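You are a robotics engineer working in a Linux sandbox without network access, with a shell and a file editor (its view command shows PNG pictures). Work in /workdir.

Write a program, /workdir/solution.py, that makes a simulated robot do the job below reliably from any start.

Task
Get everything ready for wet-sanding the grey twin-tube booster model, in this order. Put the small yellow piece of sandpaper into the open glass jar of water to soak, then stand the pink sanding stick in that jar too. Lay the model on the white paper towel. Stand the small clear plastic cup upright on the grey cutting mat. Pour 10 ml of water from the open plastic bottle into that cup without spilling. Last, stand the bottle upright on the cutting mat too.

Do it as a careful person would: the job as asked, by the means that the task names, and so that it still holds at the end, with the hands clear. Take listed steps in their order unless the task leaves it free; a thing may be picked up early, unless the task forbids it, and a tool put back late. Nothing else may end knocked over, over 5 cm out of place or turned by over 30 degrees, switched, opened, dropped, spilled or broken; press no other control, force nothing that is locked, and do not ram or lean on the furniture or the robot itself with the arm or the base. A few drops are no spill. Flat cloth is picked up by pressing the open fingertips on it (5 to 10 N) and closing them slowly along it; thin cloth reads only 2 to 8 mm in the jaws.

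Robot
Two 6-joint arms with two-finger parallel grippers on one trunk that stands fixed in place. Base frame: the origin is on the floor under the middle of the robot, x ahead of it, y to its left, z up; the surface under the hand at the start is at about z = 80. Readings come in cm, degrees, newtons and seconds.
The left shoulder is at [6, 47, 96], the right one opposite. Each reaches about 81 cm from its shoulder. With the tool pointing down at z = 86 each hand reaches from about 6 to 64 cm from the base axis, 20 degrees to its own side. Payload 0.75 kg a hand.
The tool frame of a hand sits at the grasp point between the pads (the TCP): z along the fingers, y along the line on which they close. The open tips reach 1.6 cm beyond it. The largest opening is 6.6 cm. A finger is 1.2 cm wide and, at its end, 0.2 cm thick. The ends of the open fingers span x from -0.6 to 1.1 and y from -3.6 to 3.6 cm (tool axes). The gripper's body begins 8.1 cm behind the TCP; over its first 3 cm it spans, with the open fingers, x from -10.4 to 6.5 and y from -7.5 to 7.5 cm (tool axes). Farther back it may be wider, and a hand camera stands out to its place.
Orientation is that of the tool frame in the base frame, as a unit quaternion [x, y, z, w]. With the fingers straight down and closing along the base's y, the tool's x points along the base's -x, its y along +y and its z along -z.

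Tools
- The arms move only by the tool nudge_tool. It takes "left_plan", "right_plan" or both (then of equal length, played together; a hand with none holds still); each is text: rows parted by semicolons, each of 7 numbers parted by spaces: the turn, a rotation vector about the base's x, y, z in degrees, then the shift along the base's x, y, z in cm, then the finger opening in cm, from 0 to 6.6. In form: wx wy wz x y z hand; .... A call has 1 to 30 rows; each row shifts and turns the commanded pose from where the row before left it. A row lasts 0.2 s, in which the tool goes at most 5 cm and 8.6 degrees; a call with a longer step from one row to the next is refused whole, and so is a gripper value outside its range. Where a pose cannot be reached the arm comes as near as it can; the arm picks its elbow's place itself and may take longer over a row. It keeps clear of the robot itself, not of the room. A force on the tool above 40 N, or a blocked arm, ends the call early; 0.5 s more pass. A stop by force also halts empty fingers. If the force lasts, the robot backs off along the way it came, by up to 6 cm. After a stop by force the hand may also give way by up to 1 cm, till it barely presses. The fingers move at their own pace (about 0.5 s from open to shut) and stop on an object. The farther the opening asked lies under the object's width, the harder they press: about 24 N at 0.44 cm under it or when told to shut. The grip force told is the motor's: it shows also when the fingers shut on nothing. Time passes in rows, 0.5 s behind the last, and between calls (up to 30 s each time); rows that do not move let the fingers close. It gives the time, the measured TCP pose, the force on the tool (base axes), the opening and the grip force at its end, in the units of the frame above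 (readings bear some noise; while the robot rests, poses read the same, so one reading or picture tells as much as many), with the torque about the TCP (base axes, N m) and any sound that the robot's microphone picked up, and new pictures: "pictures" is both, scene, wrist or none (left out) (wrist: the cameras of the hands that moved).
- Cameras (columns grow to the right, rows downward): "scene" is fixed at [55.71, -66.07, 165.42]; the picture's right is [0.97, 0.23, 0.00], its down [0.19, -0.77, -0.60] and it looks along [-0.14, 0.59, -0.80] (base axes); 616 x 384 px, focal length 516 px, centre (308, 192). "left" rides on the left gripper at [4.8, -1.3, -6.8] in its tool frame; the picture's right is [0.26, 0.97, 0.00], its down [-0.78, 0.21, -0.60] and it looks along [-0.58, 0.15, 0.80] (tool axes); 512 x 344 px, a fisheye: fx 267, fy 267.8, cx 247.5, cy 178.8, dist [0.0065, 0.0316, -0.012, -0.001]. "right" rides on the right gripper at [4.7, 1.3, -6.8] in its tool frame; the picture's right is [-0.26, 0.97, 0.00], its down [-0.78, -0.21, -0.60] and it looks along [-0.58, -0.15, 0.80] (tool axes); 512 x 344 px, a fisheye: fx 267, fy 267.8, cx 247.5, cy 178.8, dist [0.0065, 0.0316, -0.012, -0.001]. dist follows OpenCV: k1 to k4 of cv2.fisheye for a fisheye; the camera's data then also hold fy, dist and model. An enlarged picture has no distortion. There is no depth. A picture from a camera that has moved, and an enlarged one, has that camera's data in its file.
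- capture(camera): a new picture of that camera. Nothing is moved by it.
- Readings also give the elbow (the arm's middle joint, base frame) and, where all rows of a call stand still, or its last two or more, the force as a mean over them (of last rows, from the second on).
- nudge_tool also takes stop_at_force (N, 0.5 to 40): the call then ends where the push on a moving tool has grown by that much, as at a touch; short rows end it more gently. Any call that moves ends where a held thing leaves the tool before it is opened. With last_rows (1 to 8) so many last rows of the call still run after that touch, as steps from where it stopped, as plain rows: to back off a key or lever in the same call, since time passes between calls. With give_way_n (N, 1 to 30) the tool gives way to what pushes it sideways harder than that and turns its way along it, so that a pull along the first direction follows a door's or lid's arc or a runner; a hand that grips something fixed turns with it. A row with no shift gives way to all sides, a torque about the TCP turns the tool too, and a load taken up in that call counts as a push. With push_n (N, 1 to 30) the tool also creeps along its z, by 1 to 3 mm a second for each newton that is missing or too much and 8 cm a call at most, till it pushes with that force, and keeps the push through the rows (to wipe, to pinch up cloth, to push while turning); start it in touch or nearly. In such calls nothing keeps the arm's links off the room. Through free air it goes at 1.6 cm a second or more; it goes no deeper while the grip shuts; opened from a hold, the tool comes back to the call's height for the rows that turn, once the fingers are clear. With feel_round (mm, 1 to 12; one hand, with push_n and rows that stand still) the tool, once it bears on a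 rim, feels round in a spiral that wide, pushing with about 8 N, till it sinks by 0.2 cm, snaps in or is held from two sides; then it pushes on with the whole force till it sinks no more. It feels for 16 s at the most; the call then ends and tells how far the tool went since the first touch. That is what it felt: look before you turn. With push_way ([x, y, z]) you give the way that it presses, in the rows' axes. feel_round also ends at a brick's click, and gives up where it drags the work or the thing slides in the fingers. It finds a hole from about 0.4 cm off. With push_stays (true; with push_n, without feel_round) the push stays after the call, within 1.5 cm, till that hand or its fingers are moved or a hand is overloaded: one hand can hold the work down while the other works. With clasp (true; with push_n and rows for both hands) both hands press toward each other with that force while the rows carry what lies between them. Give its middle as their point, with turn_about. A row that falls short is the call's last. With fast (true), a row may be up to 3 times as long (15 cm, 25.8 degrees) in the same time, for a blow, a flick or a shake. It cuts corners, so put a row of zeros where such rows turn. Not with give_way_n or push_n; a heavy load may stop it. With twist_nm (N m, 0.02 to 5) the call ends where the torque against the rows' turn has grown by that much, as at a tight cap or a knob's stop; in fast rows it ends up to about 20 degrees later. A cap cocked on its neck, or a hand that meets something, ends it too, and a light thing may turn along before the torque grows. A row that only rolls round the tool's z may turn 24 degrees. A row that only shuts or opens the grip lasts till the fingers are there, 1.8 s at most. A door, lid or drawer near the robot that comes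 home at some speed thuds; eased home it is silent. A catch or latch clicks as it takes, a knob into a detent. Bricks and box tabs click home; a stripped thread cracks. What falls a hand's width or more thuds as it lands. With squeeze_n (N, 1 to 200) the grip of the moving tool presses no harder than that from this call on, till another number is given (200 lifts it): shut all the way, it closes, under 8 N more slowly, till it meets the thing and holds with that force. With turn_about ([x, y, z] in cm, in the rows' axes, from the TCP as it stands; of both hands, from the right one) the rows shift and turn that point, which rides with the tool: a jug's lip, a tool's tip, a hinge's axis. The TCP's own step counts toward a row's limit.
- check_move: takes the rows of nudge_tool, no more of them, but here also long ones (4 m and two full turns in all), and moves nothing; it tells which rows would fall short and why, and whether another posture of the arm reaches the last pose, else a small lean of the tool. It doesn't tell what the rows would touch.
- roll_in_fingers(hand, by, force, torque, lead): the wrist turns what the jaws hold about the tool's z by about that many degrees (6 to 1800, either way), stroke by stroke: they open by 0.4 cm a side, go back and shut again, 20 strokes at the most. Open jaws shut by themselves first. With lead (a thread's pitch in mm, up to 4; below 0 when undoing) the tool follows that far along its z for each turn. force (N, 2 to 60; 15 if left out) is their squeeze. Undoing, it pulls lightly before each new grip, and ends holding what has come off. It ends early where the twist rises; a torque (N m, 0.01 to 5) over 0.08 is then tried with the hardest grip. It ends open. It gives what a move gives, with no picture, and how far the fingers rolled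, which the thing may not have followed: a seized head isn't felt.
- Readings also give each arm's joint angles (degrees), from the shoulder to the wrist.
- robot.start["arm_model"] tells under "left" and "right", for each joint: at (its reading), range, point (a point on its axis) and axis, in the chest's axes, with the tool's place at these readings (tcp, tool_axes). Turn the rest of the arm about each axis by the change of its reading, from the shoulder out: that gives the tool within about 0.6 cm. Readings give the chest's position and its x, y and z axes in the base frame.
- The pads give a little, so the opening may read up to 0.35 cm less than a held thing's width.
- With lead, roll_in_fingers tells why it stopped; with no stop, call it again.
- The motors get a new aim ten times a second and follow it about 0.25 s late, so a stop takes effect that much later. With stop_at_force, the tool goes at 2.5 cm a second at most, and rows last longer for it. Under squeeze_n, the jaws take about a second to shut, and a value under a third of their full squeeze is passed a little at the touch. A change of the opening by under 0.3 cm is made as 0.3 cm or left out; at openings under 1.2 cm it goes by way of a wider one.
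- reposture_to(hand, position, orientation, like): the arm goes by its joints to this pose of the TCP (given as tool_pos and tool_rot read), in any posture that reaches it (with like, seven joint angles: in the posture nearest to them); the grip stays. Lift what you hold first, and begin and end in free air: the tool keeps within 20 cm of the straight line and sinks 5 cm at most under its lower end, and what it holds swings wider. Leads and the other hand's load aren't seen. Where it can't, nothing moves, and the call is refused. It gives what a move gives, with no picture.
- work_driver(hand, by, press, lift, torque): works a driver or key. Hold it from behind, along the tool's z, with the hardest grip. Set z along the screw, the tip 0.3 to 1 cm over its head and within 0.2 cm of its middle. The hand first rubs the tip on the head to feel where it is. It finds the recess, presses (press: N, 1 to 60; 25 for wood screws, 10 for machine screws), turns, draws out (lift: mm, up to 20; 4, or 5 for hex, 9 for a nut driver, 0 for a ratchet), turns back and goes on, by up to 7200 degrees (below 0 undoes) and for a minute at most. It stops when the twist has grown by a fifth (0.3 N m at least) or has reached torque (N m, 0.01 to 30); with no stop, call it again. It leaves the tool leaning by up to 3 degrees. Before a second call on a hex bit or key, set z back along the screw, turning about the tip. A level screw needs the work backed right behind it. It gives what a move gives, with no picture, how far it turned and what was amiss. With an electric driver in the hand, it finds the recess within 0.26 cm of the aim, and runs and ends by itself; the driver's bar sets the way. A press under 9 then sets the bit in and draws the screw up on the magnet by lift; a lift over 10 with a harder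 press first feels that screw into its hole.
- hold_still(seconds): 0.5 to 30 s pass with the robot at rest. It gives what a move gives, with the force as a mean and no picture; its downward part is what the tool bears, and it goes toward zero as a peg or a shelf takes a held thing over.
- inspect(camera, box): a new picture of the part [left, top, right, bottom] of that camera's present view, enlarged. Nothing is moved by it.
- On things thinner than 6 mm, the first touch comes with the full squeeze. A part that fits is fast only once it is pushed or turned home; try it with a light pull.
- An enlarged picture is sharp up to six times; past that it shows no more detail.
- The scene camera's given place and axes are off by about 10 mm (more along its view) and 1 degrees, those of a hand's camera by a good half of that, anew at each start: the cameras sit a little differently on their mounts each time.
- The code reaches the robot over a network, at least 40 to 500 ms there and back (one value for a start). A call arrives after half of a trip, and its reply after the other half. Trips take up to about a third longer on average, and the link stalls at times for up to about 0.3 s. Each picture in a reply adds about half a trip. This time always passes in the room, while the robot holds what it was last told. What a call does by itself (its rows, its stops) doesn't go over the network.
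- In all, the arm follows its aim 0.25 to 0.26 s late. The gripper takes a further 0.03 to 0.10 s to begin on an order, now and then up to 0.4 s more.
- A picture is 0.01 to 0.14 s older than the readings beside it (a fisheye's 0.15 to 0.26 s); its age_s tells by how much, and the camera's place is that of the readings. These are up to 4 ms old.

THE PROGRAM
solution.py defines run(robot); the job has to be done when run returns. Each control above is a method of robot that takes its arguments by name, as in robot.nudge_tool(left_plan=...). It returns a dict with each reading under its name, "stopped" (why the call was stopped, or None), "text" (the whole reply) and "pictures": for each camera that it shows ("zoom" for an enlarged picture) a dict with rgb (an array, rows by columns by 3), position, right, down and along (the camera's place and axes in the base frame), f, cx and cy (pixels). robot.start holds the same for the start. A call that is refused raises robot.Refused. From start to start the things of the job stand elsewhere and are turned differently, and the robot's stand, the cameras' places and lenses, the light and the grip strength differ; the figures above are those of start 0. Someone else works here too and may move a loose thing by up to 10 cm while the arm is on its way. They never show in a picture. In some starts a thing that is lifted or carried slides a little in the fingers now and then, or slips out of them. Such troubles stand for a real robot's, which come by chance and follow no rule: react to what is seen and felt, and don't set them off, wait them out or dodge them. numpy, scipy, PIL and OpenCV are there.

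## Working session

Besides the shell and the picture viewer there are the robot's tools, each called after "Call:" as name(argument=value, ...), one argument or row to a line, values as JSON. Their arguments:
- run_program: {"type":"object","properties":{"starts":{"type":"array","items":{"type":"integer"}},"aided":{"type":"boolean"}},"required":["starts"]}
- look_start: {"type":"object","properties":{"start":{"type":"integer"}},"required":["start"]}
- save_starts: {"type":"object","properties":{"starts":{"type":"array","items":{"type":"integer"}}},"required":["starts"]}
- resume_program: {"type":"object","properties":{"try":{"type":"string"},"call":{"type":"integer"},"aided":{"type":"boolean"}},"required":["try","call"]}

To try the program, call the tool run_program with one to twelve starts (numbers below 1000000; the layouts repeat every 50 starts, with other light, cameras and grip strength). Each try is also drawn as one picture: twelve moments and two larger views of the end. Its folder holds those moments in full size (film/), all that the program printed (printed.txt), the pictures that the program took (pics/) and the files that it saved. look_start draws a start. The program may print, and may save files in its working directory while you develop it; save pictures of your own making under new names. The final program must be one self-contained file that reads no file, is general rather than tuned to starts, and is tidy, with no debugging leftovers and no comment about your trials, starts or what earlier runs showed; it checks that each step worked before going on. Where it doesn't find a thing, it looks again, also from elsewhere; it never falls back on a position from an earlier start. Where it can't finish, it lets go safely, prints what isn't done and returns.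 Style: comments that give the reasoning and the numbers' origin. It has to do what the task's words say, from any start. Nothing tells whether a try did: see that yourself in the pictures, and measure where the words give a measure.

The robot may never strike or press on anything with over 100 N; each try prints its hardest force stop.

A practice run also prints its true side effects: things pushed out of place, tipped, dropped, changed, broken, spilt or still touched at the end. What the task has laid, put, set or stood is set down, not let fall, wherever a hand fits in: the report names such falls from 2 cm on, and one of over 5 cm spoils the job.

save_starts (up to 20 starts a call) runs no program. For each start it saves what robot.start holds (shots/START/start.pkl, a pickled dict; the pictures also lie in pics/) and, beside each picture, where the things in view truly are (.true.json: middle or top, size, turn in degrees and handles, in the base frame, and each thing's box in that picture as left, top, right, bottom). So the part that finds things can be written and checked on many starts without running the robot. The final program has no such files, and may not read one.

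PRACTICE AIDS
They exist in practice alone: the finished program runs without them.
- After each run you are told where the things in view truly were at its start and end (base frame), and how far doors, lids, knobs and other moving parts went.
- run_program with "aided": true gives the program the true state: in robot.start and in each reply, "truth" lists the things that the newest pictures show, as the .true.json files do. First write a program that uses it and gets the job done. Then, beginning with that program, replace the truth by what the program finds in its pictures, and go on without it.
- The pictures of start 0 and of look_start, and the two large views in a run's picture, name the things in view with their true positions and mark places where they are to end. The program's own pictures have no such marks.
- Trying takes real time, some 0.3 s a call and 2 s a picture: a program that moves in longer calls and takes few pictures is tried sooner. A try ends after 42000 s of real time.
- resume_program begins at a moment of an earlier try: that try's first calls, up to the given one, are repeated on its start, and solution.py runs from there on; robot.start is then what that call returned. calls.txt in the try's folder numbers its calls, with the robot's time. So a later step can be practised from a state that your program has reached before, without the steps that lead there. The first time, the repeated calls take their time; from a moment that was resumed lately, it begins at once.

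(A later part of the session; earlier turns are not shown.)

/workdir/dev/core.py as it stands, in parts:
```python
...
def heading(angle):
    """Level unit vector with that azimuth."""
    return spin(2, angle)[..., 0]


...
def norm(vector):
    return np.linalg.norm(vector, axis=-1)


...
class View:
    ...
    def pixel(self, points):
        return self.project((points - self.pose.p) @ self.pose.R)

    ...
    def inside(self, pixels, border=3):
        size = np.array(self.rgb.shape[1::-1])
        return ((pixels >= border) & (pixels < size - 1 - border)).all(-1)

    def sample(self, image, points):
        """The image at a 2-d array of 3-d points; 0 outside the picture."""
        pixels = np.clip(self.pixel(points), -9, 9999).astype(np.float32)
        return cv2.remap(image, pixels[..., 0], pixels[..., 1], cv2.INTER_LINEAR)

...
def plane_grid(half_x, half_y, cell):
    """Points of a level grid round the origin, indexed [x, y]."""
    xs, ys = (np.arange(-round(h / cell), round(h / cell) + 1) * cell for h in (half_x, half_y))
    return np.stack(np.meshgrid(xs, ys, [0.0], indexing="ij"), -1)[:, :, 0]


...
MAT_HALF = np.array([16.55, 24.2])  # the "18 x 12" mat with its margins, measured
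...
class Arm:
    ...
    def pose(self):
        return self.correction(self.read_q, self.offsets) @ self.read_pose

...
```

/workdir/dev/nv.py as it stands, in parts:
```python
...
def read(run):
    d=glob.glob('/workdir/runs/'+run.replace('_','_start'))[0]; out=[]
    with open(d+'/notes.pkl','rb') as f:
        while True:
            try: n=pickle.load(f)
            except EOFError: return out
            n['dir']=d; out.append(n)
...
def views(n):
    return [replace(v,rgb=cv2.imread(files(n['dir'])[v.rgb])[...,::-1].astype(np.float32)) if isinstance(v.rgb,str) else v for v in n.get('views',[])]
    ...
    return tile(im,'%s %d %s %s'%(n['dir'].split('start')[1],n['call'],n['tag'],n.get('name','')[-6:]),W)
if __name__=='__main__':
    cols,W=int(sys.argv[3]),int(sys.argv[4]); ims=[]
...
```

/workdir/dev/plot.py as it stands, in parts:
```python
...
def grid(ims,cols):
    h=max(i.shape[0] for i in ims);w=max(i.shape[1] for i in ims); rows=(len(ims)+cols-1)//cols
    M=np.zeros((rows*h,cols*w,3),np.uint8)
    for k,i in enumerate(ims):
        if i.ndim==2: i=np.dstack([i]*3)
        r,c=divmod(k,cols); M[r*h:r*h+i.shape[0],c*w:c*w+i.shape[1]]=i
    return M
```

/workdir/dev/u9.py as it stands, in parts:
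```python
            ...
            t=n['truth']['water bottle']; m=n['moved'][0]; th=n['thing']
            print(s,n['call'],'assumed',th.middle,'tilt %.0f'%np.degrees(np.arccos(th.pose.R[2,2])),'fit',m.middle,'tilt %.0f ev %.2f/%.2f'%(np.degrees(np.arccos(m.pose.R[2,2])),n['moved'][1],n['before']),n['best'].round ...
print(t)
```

View /workdir/dev/m.png

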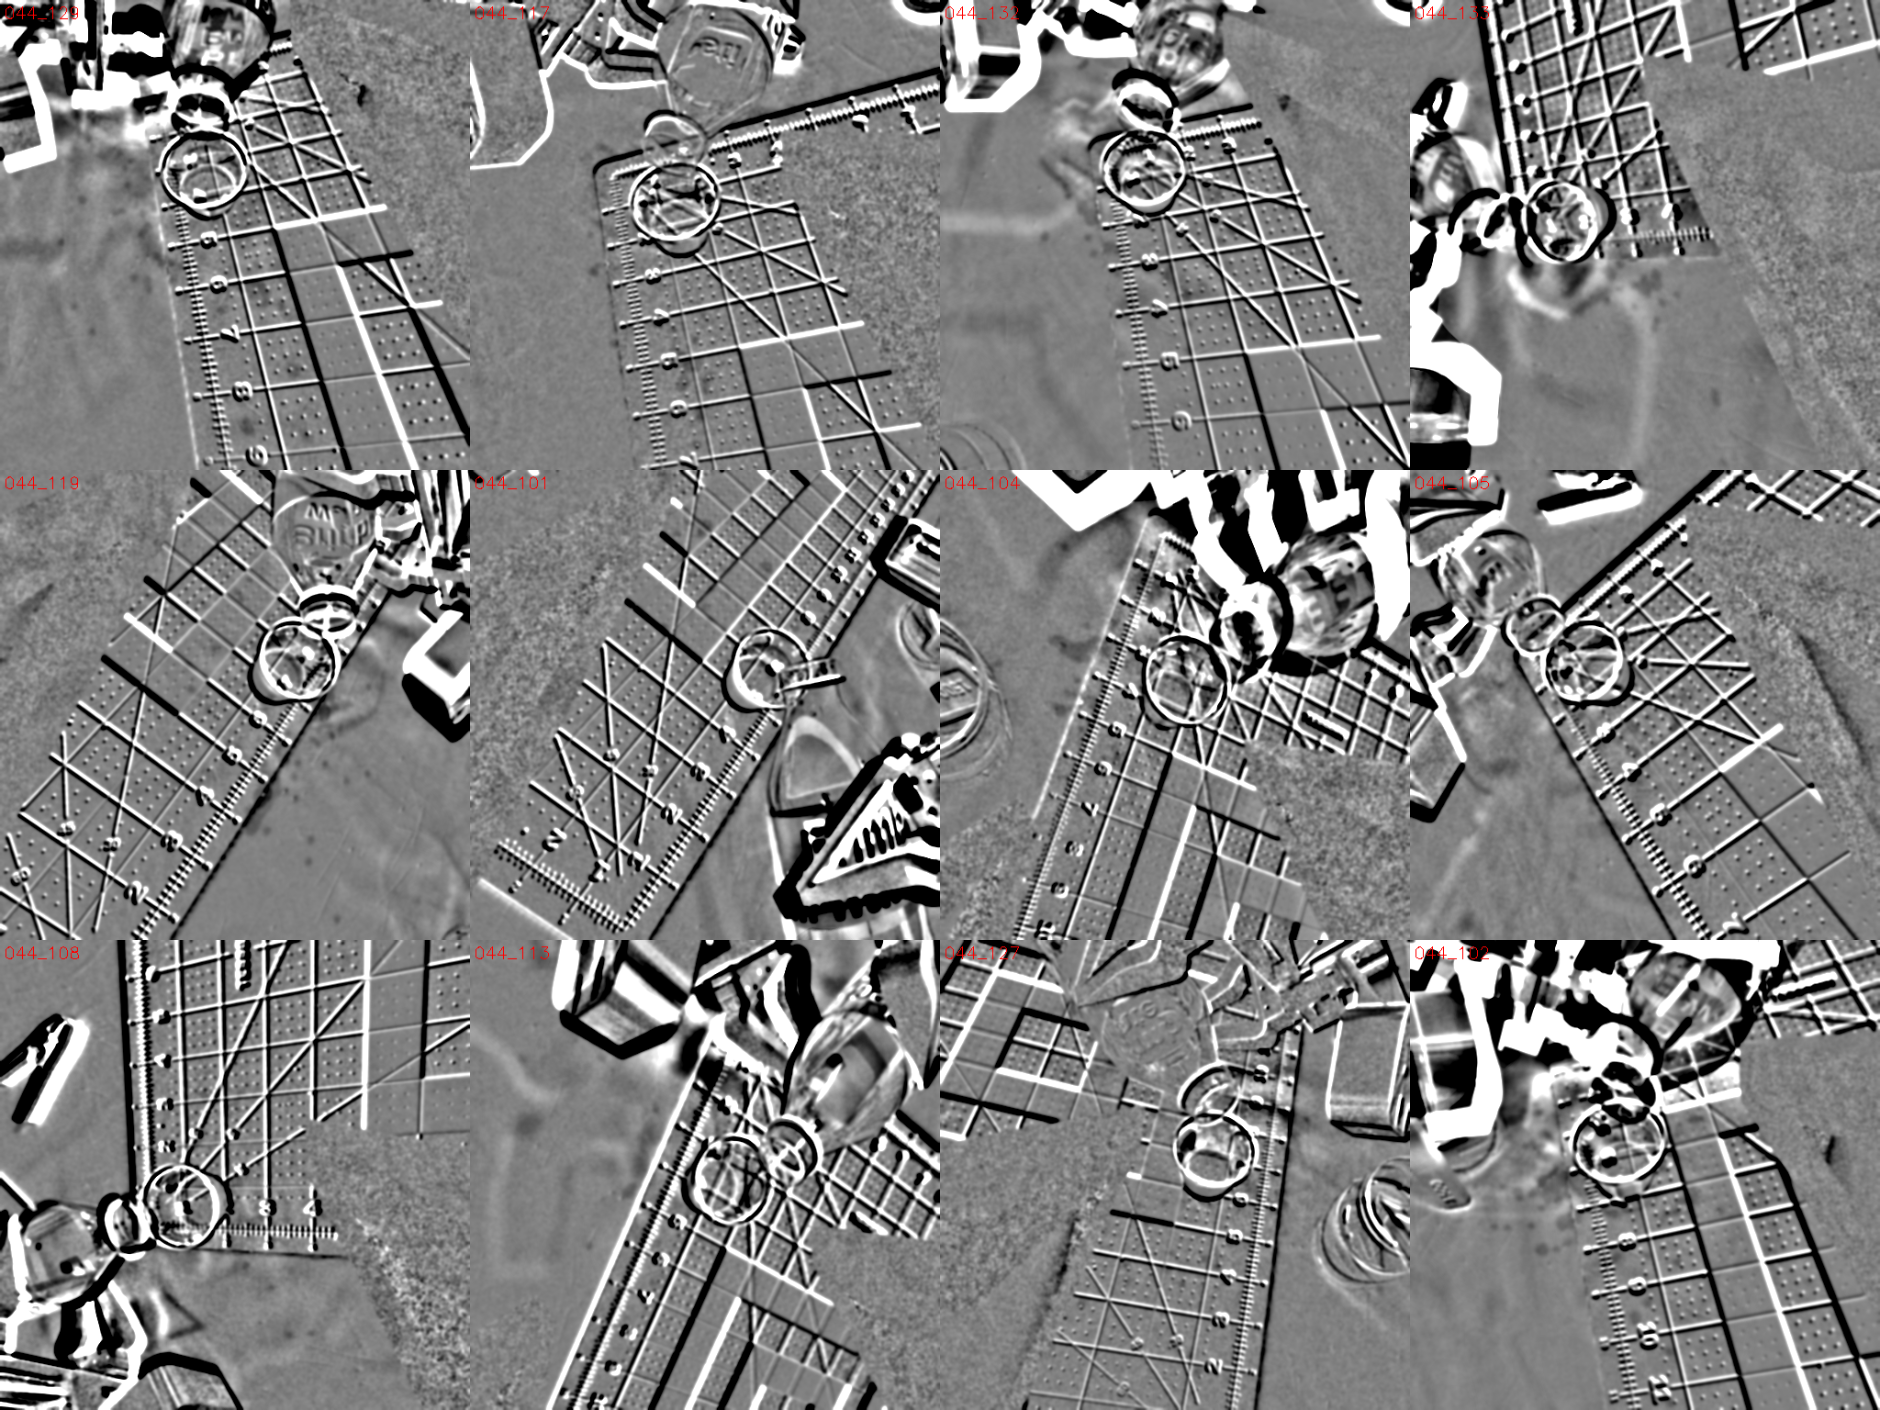

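```bash
cd /workdir/dev; cat > s4.py <<'EOF'
from nv import *
def top(v,c,cell=.05,half=11):
    g=c+plane_grid(half,half,cell)
    return v.sample(np.log(cv2.GaussianBlur(v.grey,(0,0),1.0)+8),g).astype(np.float32), v.inside(v.pixel(g))&(v.sample(v.grey,g)>45)
def align(A,B,m):
    W=np.eye(2,3,dtype=np.float32)
    hp=lambda I:I-cv2.GaussianBlur(I,(0,0),8)
    try: _,W=cv2.findTransformECC(hp(A),hp(B),W,cv2.MOTION_AFFINE,(3,50,1e-5),m.astype(np.uint8),3)
    except cv2.error: pass
    return W
if __name__=='__main__':
  ims=[]
  for run in sys.argv[1].split(','):
    ns=read(run); w=[n for n in ns if n['tag']=='wide' and n['views']]
    k=[i for i in range(1,len(w)) if w[i]['call']-w[i-1]['call']>25]; w=w[:k[0]] if k else w
    mat=[n for n in ns if n['tag']=='step'][0]['mat']
    c=w[1]['thing'].pose.p; g=c+plane_grid(11,11,.05)
    on=(np.abs(g[...,:2]-mat[:2])<MAT_HALF+.5).all(-1)&(norm(g-c)>4)&((g-c)@heading(w[1]['toward'])>-2)
    V=[views(n)[0] for n in w]; T=[top(v,c) for v in V]; o=[]
    for v,(B,mb) in zip(V[1:],T[1:]):
        m=cv2.erode((on&T[0][1]&mb).astype(np.uint8),np.ones((15,15)))
        W=align(T[0][0],B,m); ctr=np.array([220,220,1.]); sh=(W@ctr-ctr[:2])[::-1]*.05
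        o.append('%.2f/%.2f'%(norm(sh),norm(v.pose.p-V[0].pose.p)))
    print(run,' '.join(o))
    B=cv2.warpAffine(T[-1][0],W,B.shape[::-1],flags=cv2.INTER_LINEAR+cv2.WARP_INVERSE_MAP)
    d=cv2.GaussianBlur(B-T[1][0],(0,0),1.5); d-=cv2.medianBlur(np.clip(d*400+128,0,255).astype(np.uint8),61)/400-128/400
    im=cv2.cvtColor(np.clip(128+d*900,0,255).astype(np.uint8),cv2.COLOR_GRAY2BGR); cv2.putText(im,run,(4,20),0,.6,(0,0,255),1); ims.append(im)
  cv2.imwrite('m.png',grid(ims,4))
EOF
python3 s4.py 044_129,044_117,044_132,044_133,044_119,044_101,044_104,044_105,044_108,044_113,044_127,044_102
```

```text
044_129 0.02/0.38 0.04/0.45 0.03/0.50 0.02/0.55 0.05/0.59 0.05/0.63 0.03/0.66 0.03/0.69 0.06/0.72 0.06/0.76 0.06/0.78
044_117 0.01/0.35 0.01/0.40 0.00/0.47 0.00/0.53 0.01/0.57
044_132 0.01/0.35 0.01/0.39 0.02/0.42 0.02/0.47 0.03/0.52 0.03/0.54 0.02/0.55 0.02/0.57 0.02/0.59 0.02/0.60 0.01/0.63 0.01/0.64 0.02/0.66 0.02/0.67
044_133 0.11/0.40 0.13/0.46 0.14/0.51 0.16/0.59 0.17/0.64 0.19/0.67 0.19/0.72 0.21/0.75 0.22/0.78 0.22/0.81 0.23/0.83 0.23/0.85
044_119 0.03/0.20 0.03/0.25 0.02/0.28 0.03/0.34 0.03/0.38 0.03/0.41 0.02/0.44 0.02/0.46 0.02/0.49 0.02/0.53 0.02/0.55 0.03/0.58
044_101 0.05/0.25 0.04/0.28 0.05/0.33 0.05/0.37 0.05/0.38 0.05/0.43 0.05/0.46 0.05/0.49
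044_104 0.05/0.29 0.04/0.33 0.03/0.37 0.03/0.42 0.03/0.47 0.05/0.49 0.05/0.52 0.04/0.57 0.04/0.59 0.04/0.61 0.01/0.62
044_105 0.00/0.31 0.01/0.37 0.03/0.40 0.02/0.47 0.03/0.51 0.03/0.57 0.02/0.61 0.03/0.65 0.03/0.68 0.03/0.70 0.03/0.72 0.02/0.74 0.01/0.76
044_108 0.04/0.11 0.04/0.14 0.03/0.19 0.01/0.26 0.01/0.29 0.01/0.32 0.02/0.35 0.02/0.39 0.02/0.41 0.04/0.43 0.01/0.43 0.02/0.45
044_113 0.04/0.31 0.04/0.36 0.03/0.42 0.01/0.47 0.02/0.52 0.02/0.56 0.04/0.58 0.05/0.61 0.05/0.64 0.04/0.64 0.04/0.66 0.04/0.68 0.04/0.71
044_127 0.03/0.36 0.03/0.38 0.03/0.43 0.02/0.46 0.03/0.50 0.03/0.54 0.03/0.59 0.04/0.62 0.04/0.64 0.04/0.67 0.03/0.70
044_102 0.01/0.26 0.02/0.30 0.02/0.35 0.01/0.41 0.01/0.44 0.01/0.48 0.02/0.48 0.00/0.51 0.01/0.55 0.00/0.57 0.01/0.59 0.01/0.61
```

View /workdir/dev/m.png

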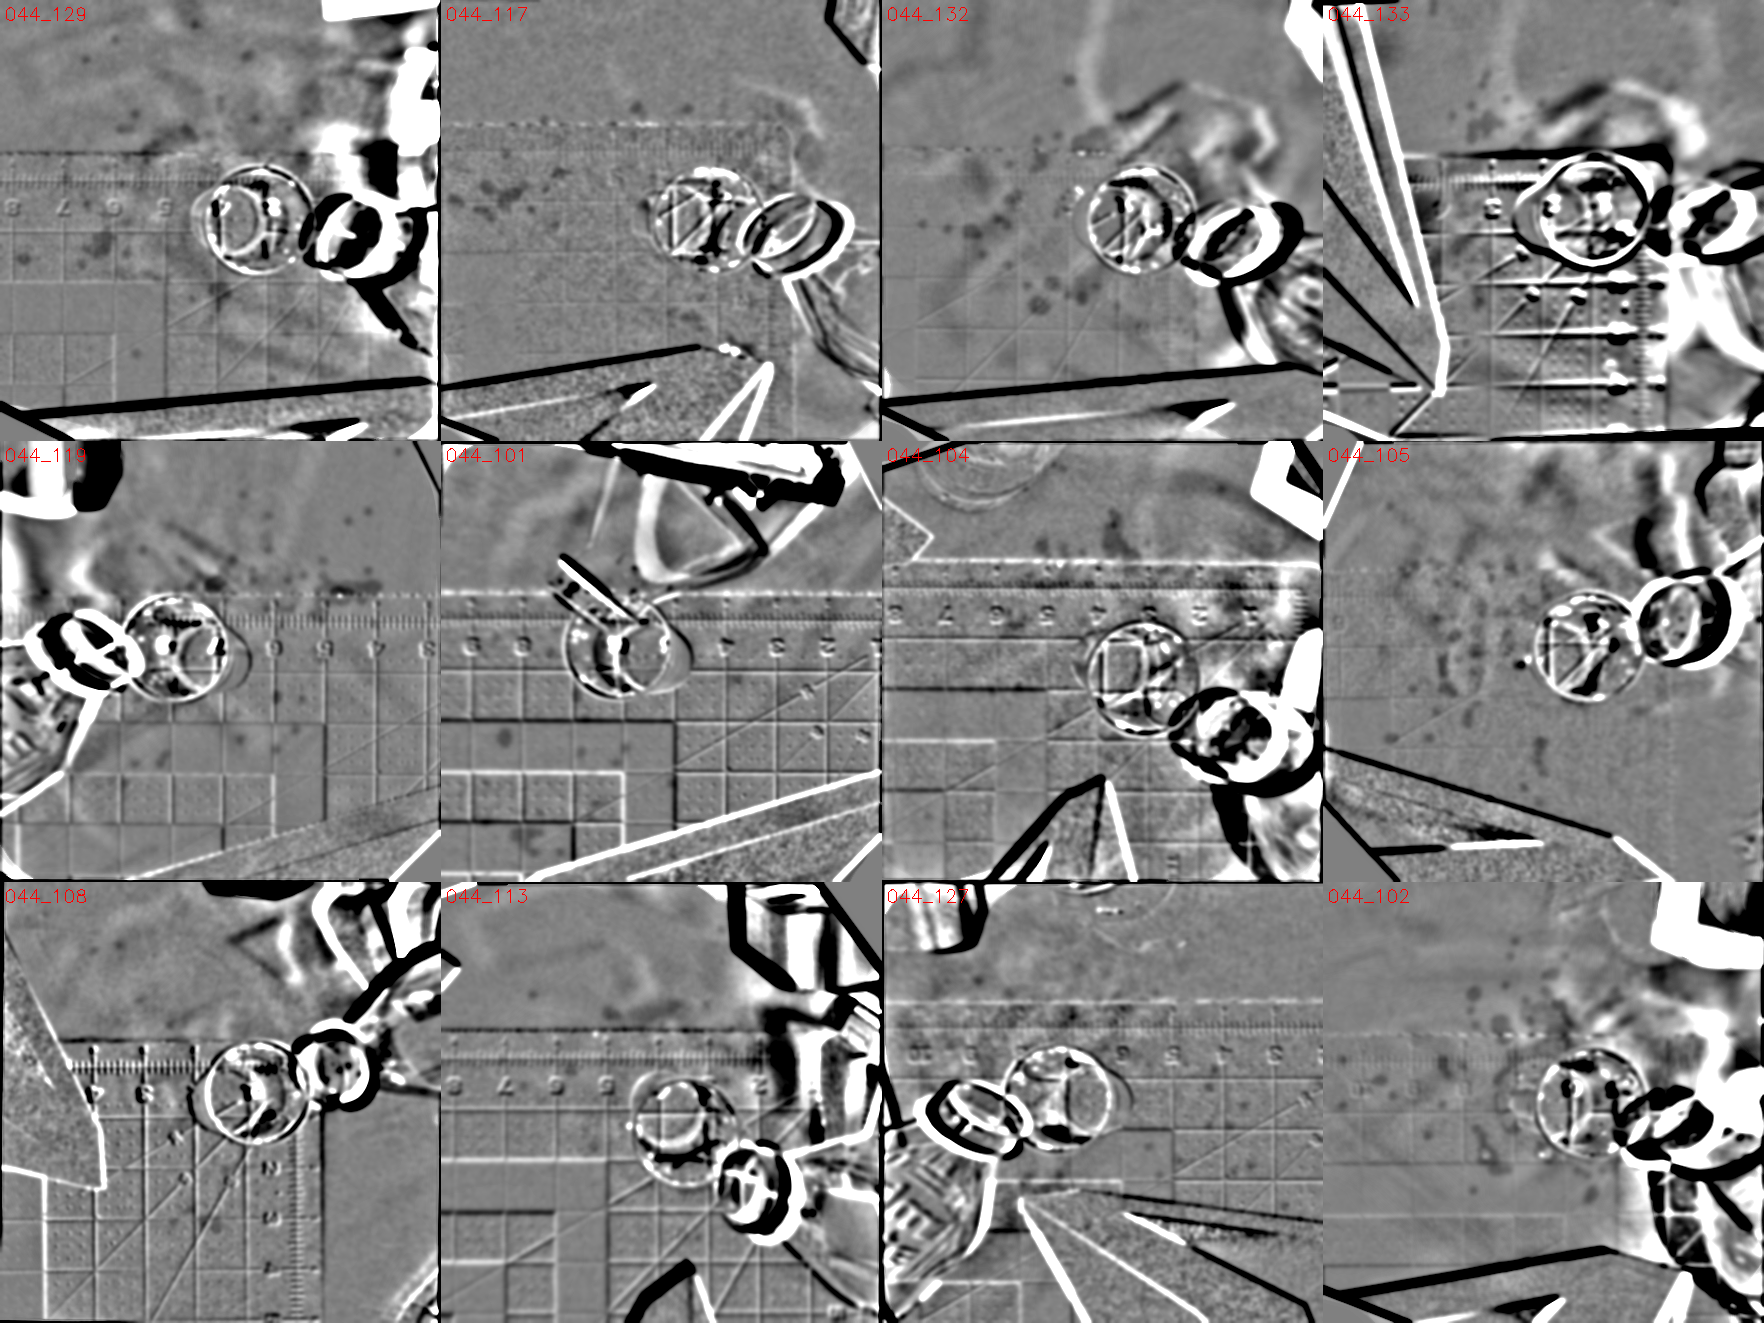

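```bash
cd /workdir; ls; ls dev; wc -l src/*.py; cat src/i_pour.py
```

```text
dev
pics
runs
shots
solution.py
src
start0
__pycache__
aid.py
base.py
build.py
carve.py
core.py
design.py
e1.py
e2.py
e3.py
e4.py
e5.py
e6.py
ed.py
final.py
final_solution.py
fr.py
fr2.pkl
fr2.py
fr3.py
grip.py
harness.py
kin.py
lay2.py
lay3.py
layouts.py
m.png
m1.png
m2.png
mat.py
matfits.pkl
mont.py
nv.py
off.py
old
onsets.pkl
ortho.py
p1.py
p2.py
p3.py
plot.py
prof.py
q1.py
q2.py
q3.py
q4.py
q5.py
q6.py
rec.py
s1.py
s2.py
s3.py
s4.py
sv.py
t1.py
t2.py
t3.py
t3a.txt
t3b.txt
t4.py
t5.py
t6.py
t6.sh
t7.py
u1.py
u10.py
u2.py
u3.py
u4.py
u5.py
u6.py
u7.py
u8.py
u9.py
views.py
w1.py
w10.py
w11.py
w12.py
w2.py
w3.py
w4.py
w5.py
w6.py
w7.py
w8.py
w9.py
wrapper.py
x1.py
x2.py
x3.py
x4.py
x5.py
x6.py
x7.py
x8.py
x9.py
y1.py
y2.py
y3.py
y4.py
y5.py
z1.py
z2.py
z3.py
z4.py
z5.py
   234 src/a_head.py
   122 src/b_mat.py
   260 src/c_arm.py
   140 src/d_sight.py
   131 src/e_things.py
   232 src/f_bench.py
   233 src/g_plan.py
   208 src/h_look.py
   147 src/i_pour.py
   313 src/j_job.py
  2020 total
# ---------------------------------------------------------------- pouring

DOSE = 10.0       # ml
SAFE_TILT = 50.0  # even a bottle that is full to its shoulder holds its water up to here
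REST_BELOW = 3.5  # between dips the bottle rests this many degrees short of pouring


class Pour:
    """Doses water from the held bottle in short dips, while the other hand's camera reads the level in the cup.

    A reading comes over a second late, which at up to 10 ml a second is too late to stop a running stream by.
    """

    def __init__(self, lookout, planner):
        self.lookout, self.planner, self.bench, self.things = lookout, planner, lookout.bench, lookout.things
        self.arm = self.watcher = self.toward = self.twist = None
        self.tilt, self.peak = 0.0, SAFE_TILT  # of the bottle at rest, and in the next dip
        self.before, self.poured = None, 0.0   # ml in the cup at first, and added since
        self.blind = []                        # bearings from which the water did not show

    @property
    def lacking(self):
        """The millilitres still to be poured. Less than a small dip brings counts as none."""
        return DOSE - self.poured if DOSE - self.poured > 0.7 else 0.0

    @property
    def cup(self):
        return self.things[CUP.name]

    def postures(self, tilts):
        return self.arm.solve(pouring(self.cup, self.toward, self.twist, tilts) @ self.arm.hold)

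    def tilt_to(self, tilt, pace):
        path = self.postures(np.linspace(self.tilt, tilt, int(abs(tilt - self.tilt) / 2) + 2))
        if np.isnan(path).any():
            raise Trouble("the bottle cannot be tilted as planned")
        self.tilt = tilt
        self.arm.follow(path, pace)

    def take_places(self, arm):
        """The bottle goes beside the cup, and the camera where it sees into the cup past the bottle's neck."""
        def cost(bearing):
            return (np.maximum(np.abs(wrap(bearing - self.toward)) - 95, 0) / 20
                    + sum(1.5 * (np.abs(wrap(bearing - blind)) < 25) for blind in self.blind))

        self.arm, self.watcher = arm, self.bench.other(arm)
        (self.toward, self.twist), worth = self.planner.pour_goal(arm, arm.hold, arm.q)
        if worth < IMPOSSIBLE:
            raise Trouble("there is no way to tilt the bottle over the cup")
        self.bench.travel(arm, self.postures(0.0), lowest=0, upright=True, pace=0.7)
        shoulder = pouring(self.cup, self.toward, self.twist, np.array([70, 85])).place(circle(2.2, 12, 6))
        wanted = np.vstack([self.cup.pose.place(np.vstack([circle(0, 2, 6), circle(2.6, 3.8, 12)])), *shoulder])
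        # From over 45 degrees off the vertical the cup's front wall begins to hide the water's far edge.
        posture = self.bench.viewpoint(self.watcher, wanted, 25, cost, self.postures(np.arange(0, 97, 12)))
        if posture is None:
            raise Trouble("the free hand's camera cannot see into the cup")
        self.watcher.opening = WIDE_OPEN
        self.bench.travel(self.watcher, posture)

    def cup_view(self):
        views = self.bench.close_ups(self.cup.middle, 4.5, [self.watcher])
        if not views:
            raise Trouble("the cup is out of the camera's view")
        return views[0]

    def measure(self, view):
        """Read how much is poured by now, and return how much of it is new.

        While neither cup nor camera moves, their errors drop out of the differences.
        """
        level, content, clear = cup_content(view, self.cup)
        note("level", views=[view], thing=self.cup, level=level, content=content, clear=clear, tilt=self.tilt)
        before = content if self.before is None else self.before
        gain = content - before - self.poured
        if clear < 0.5 or gain < -2.5:
            self.blind.append(azimuth(view.pose.p - self.cup.pose.p))
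            raise Trouble("the water's edge in the cup does not show clearly")
        self.things[CUP.name] = replace(self.cup, outline=cup_outline(level))
        self.before, self.poured = before, content - before
        return gain

    def true_tilt(self):
        return np.degrees(np.arccos(self.arm.load.pose.R[2, 2]))

    def aim_lip(self, tilt):
        """Tilt the bottle, and trim it till its blue ring shows that the lip is where it should be."""
        for attempt in range(TRIES):
            if attempt or not 0 <= tilt - self.tilt < 2:  # a small step is left to the dip
                self.tilt_to(tilt, 0.5)
            bottle = self.arm.load
            views = self.bench.close_ups(bottle.pose.p + 13 * bottle.pose.R[:, 2], 7, [self.watcher])

            def place(x, y):
                return flat_pose(x, y, 0) @ bottle.pose

            shift, sure = fit_outline(views, BOTTLE.outline, place, combinations(*[np.arange(-4, 4.1, 0.4)] * 2).T,
                                      (1, 1), (0.3, 0.15))
            if sure > 0.35:
                self.arm.held = bottle.at(self.arm.pose.inverse() @ bottle.pose.shifted([*shift, 0]))
            planned = pouring(self.cup, self.toward, self.twist, self.tilt)
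            miss = norm((self.arm.load.pose.place(RING[None]) - planned.place(RING[None]))[0, :2])
            note("ring", views=views, thing=bottle, moved=(self.arm.load, sure), best=shift, miss=miss, tilt=self.true_tilt())
            if miss < 0.6:
                return
        raise Trouble("the bottle's lip does not stay over the cup")

    def dip(self, tilt):
        """Dip the bottle to a tilt for 0.4 s, by the hand's roll alone, which has the least friction of all joints.

        Then a second passes: while the water in the cup is rippled, it reads a millilitre low.
        """
        arm = self.arm
        roll = (tilt - self.true_tilt()) / (arm.pose.R[:, 2] @ np.cross(UP, heading(self.toward)))
        aim = arm.aim.copy()
        aim[5] = arm.read_q[5] + roll + arm.leads(arm.q)[int(roll > 0), 5] - arm.extra_lead[int(roll > 0), 5]
        arm.send(arm.aim + np.outer([0.5, 1, 1, 0.5] + [0] * 6, aim - arm.aim))

    def run(self):
        held, view = self.arm.held, self.cup_view()
        self.things[CUP.name] = self.lookout.refine(self.cup, [view], (0.25, 0.12, 0.07))[0]
        self.measure(view)
        come = 0.0
        self.peak = max(self.peak - 6, SAFE_TILT)  # taken up anew, the bottle may sit a few degrees differently
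        try:
            while self.lacking:
                if self.peak > 100:
                    raise Trouble("no more water comes from the bottle")
                # A dip brings more from a deeper rest, so that stays as it is once water has come.
                self.aim_lip(self.peak - REST_BELOW if come < 1 else self.tilt)
                self.dip(self.peak)
                gain = self.measure(self.cup_view())
                come += gain
                note("dip", peak=self.peak, gain=gain, poured=self.poured)
                if come < 1:
                    # The fill is unknown, so feel for it, in strides that lower the lip by 0.13 cm against the
                    # middle of the water's surface. The first dip that pours then brings 4 ml at the most.
                    self.peak += np.interp(self.peak, (60, 75, 87), (2.2, 1.3, 1.0)) * np.clip(self.lacking / 8, 0.3, 1)
                else:
                    # Each 12 ml that have left put off the flow by a degree; a degree more adds 3 ml to a dip.
                    wanted = np.clip(self.lacking / 2, 0.5, 1.8)
                    self.peak += gain / 12 + np.clip((wanted - gain) / 3, -0.6, 0.35)
        finally:
            self.tilt_to(0, 0.8)
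            self.arm.held = held
        print(f"poured {self.poured:.1f} ml")
```

```bash
cd /workdir; grep -n "def cup_content" -A75 src/e_things.py; grep -n "class View" -A140 src/*.py | cut -d- -f3- | head -200
```

```text
117:def cup_content(view, cup):
118-    """The cup's level and its millilitres, from the far half of the water's edge, and how clear that is (0 to 1)."""
119-    levels = np.arange(0.6, 3.5, 0.02)
120-    outward = heading(azimuth(cup.pose.p - view.pose.p) + np.arange(-70, 71, 4))
121-    edge = cup.pose.p + np.interp(levels, *CUP_INSIDE)[:, None, None] * outward + levels[:, None, None] * UP
122-    tint = channel(without_blue(view), TINT / 0.03, 0.05 * view.focal[0] / norm(cup.middle - view.pose.p))
123-    steps = view.sample(tint, edge - 0.09 * outward) - view.sample(tint, edge + 0.09 * outward)
124-    score = (np.nan_to_num(soften(steps)) * view.inside(view.pixel(edge), 12)).mean(1)
125-    # The score's top is flat and grainy, so its middle is taken.
126-    weight = np.maximum(score - 0.7 * score.max(), 1e-9) * (np.abs(levels - levels[score.argmax()]) < 0.35)
127-    level = weight @ levels / weight.sum()
128-    bottom, top = np.interp([0, level], *CUP_INSIDE)
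129-    return level, np.pi * level * (bottom ** 2 + bottom * top + top ** 2) / 3, score.max()
130-
131-
src/a_head.py:144:class View:
    """A picture with its lens and the camera's pose (x right, y down, z along)."""
    rgb: np.ndarray
    pose: Pose
    focal: np.ndarray
    centre: np.ndarray
    fisheye: np.ndarray = None

    @classmethod
    def of(cls, picture):
        axes = np.stack([picture[k] for k in ("right", "down", "along")], 1)
        pose = Pose(np.array(picture["position"], float), Rotation.from_matrix(axes).as_matrix())
        focal = np.array([picture["f"], picture.get("fy", picture["f"])])
        return cls(picture["rgb"].astype(np.float32), pose, focal,
                   np.array([picture["cx"], picture["cy"]]),
                   picture["dist"] if picture.get("model") == "fisheye" else None)

    @property
    def grey(self):
        return cv2.cvtColor(self.rgb, cv2.COLOR_RGB2GRAY)

    def pixel(self, points):
        return self.project((points - self.pose.p) @ self.pose.R)

    def project(self, local):
        across, depth = local[..., :2], local[..., 2:]
        if self.fisheye is None:
            return across / np.maximum(depth, 1e-3) * self.focal + self.centre
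        radius = norm(across)[..., None] + 1e-9
        angle = np.minimum(np.arctan2(radius, depth), 1.6)
        bent = angle * np.polyval([*self.fisheye[::-1], 1], angle ** 2)
        return across / radius * bent * self.focal + self.centre

    def inside(self, pixels, border=3):
        size = np.array(self.rgb.shape[1::-1])
        return ((pixels >= border) & (pixels < size - 1 - border)).all(-1)

    def sample(self, image, points):
        """The image at a 2-d array of 3-d points; 0 outside the picture."""
        pixels = np.clip(self.pixel(points), -9, 9999).astype(np.float32)
        return cv2.remap(image, pixels[..., 0], pixels[..., 1], cv2.INTER_LINEAR)

    def silhouette(self, points):
        """The pixels that a convex body with these points covers."""
        mask = np.zeros(self.rgb.shape[:2], np.uint8)
        if ((points - self.pose.p) @ self.pose.R[:, 2] > 1).all():
            cv2.fillConvexPoly(mask, cv2.convexHull(self.pixel(points).round().astype(np.int32)), 1)
        return mask > 0

    def without(self, things):
        """The picture with these things blanked out."""
        rgb = self.rgb.copy()
        for thing in things:
            rgb[self.silhouette(thing.points)] = np.nan
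        return replace(self, rgb=rgb)


def plane_grid(half_x, half_y, cell):
    """Points of a level grid round the origin, indexed [x, y]."""
    xs, ys = (np.arange(-round(h / cell), round(h / cell) + 1) * cell for h in (half_x, half_y))
    return np.stack(np.meshgrid(xs, ys, [0.0], indexing="ij"), -1)[:, :, 0]


def blur(image, sigma):
    return cv2.GaussianBlur(image, (0, 0), sigma)


def peak(values):
    """Fractional index and height of each row's largest inner value."""
    j = values[:, 1:-1].argmax(1) + 1
    before, top, after = (values[np.arange(len(j)), j + k] for k in (-1, 0, 1))
    return j + np.clip((before - after) / np.minimum(2 * (before - 2 * top + after), -1e-6), -0.5, 0.5), top


def crossings(view, points, normals, tangents):
    """For points on outlines: pixel, direction across the outline there, pixels per cm that way."""
    pixels = view.pixel(points)
    along = unit(view.pixel(points + 0.02 * tangents) - pixels)
    across = along[:, ::-1] * [1, -1]
    scale = ((view.pixel(points + 0.02 * normals) - pixels) * across).sum(1) / 0.02
    return pixels, across * np.where(scale < 0, -1, 1)[:, None], np.abs(scale)


def profiles(image, pixels, across, offsets, width=1.5):
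    """The image across each outline point at these pixel offsets, averaged a little along it."""
    spots = pixels[:, None] + offsets[..., None] * across[:, None]
    along = (across[:, ::-1] * [1, -1])[:, None]
    return sum(map_coordinates(image, np.moveaxis(spots + k * along, -1, 0)[::-1], order=1, mode="nearest")
               for k in (-width, 0, width)) / 3
```

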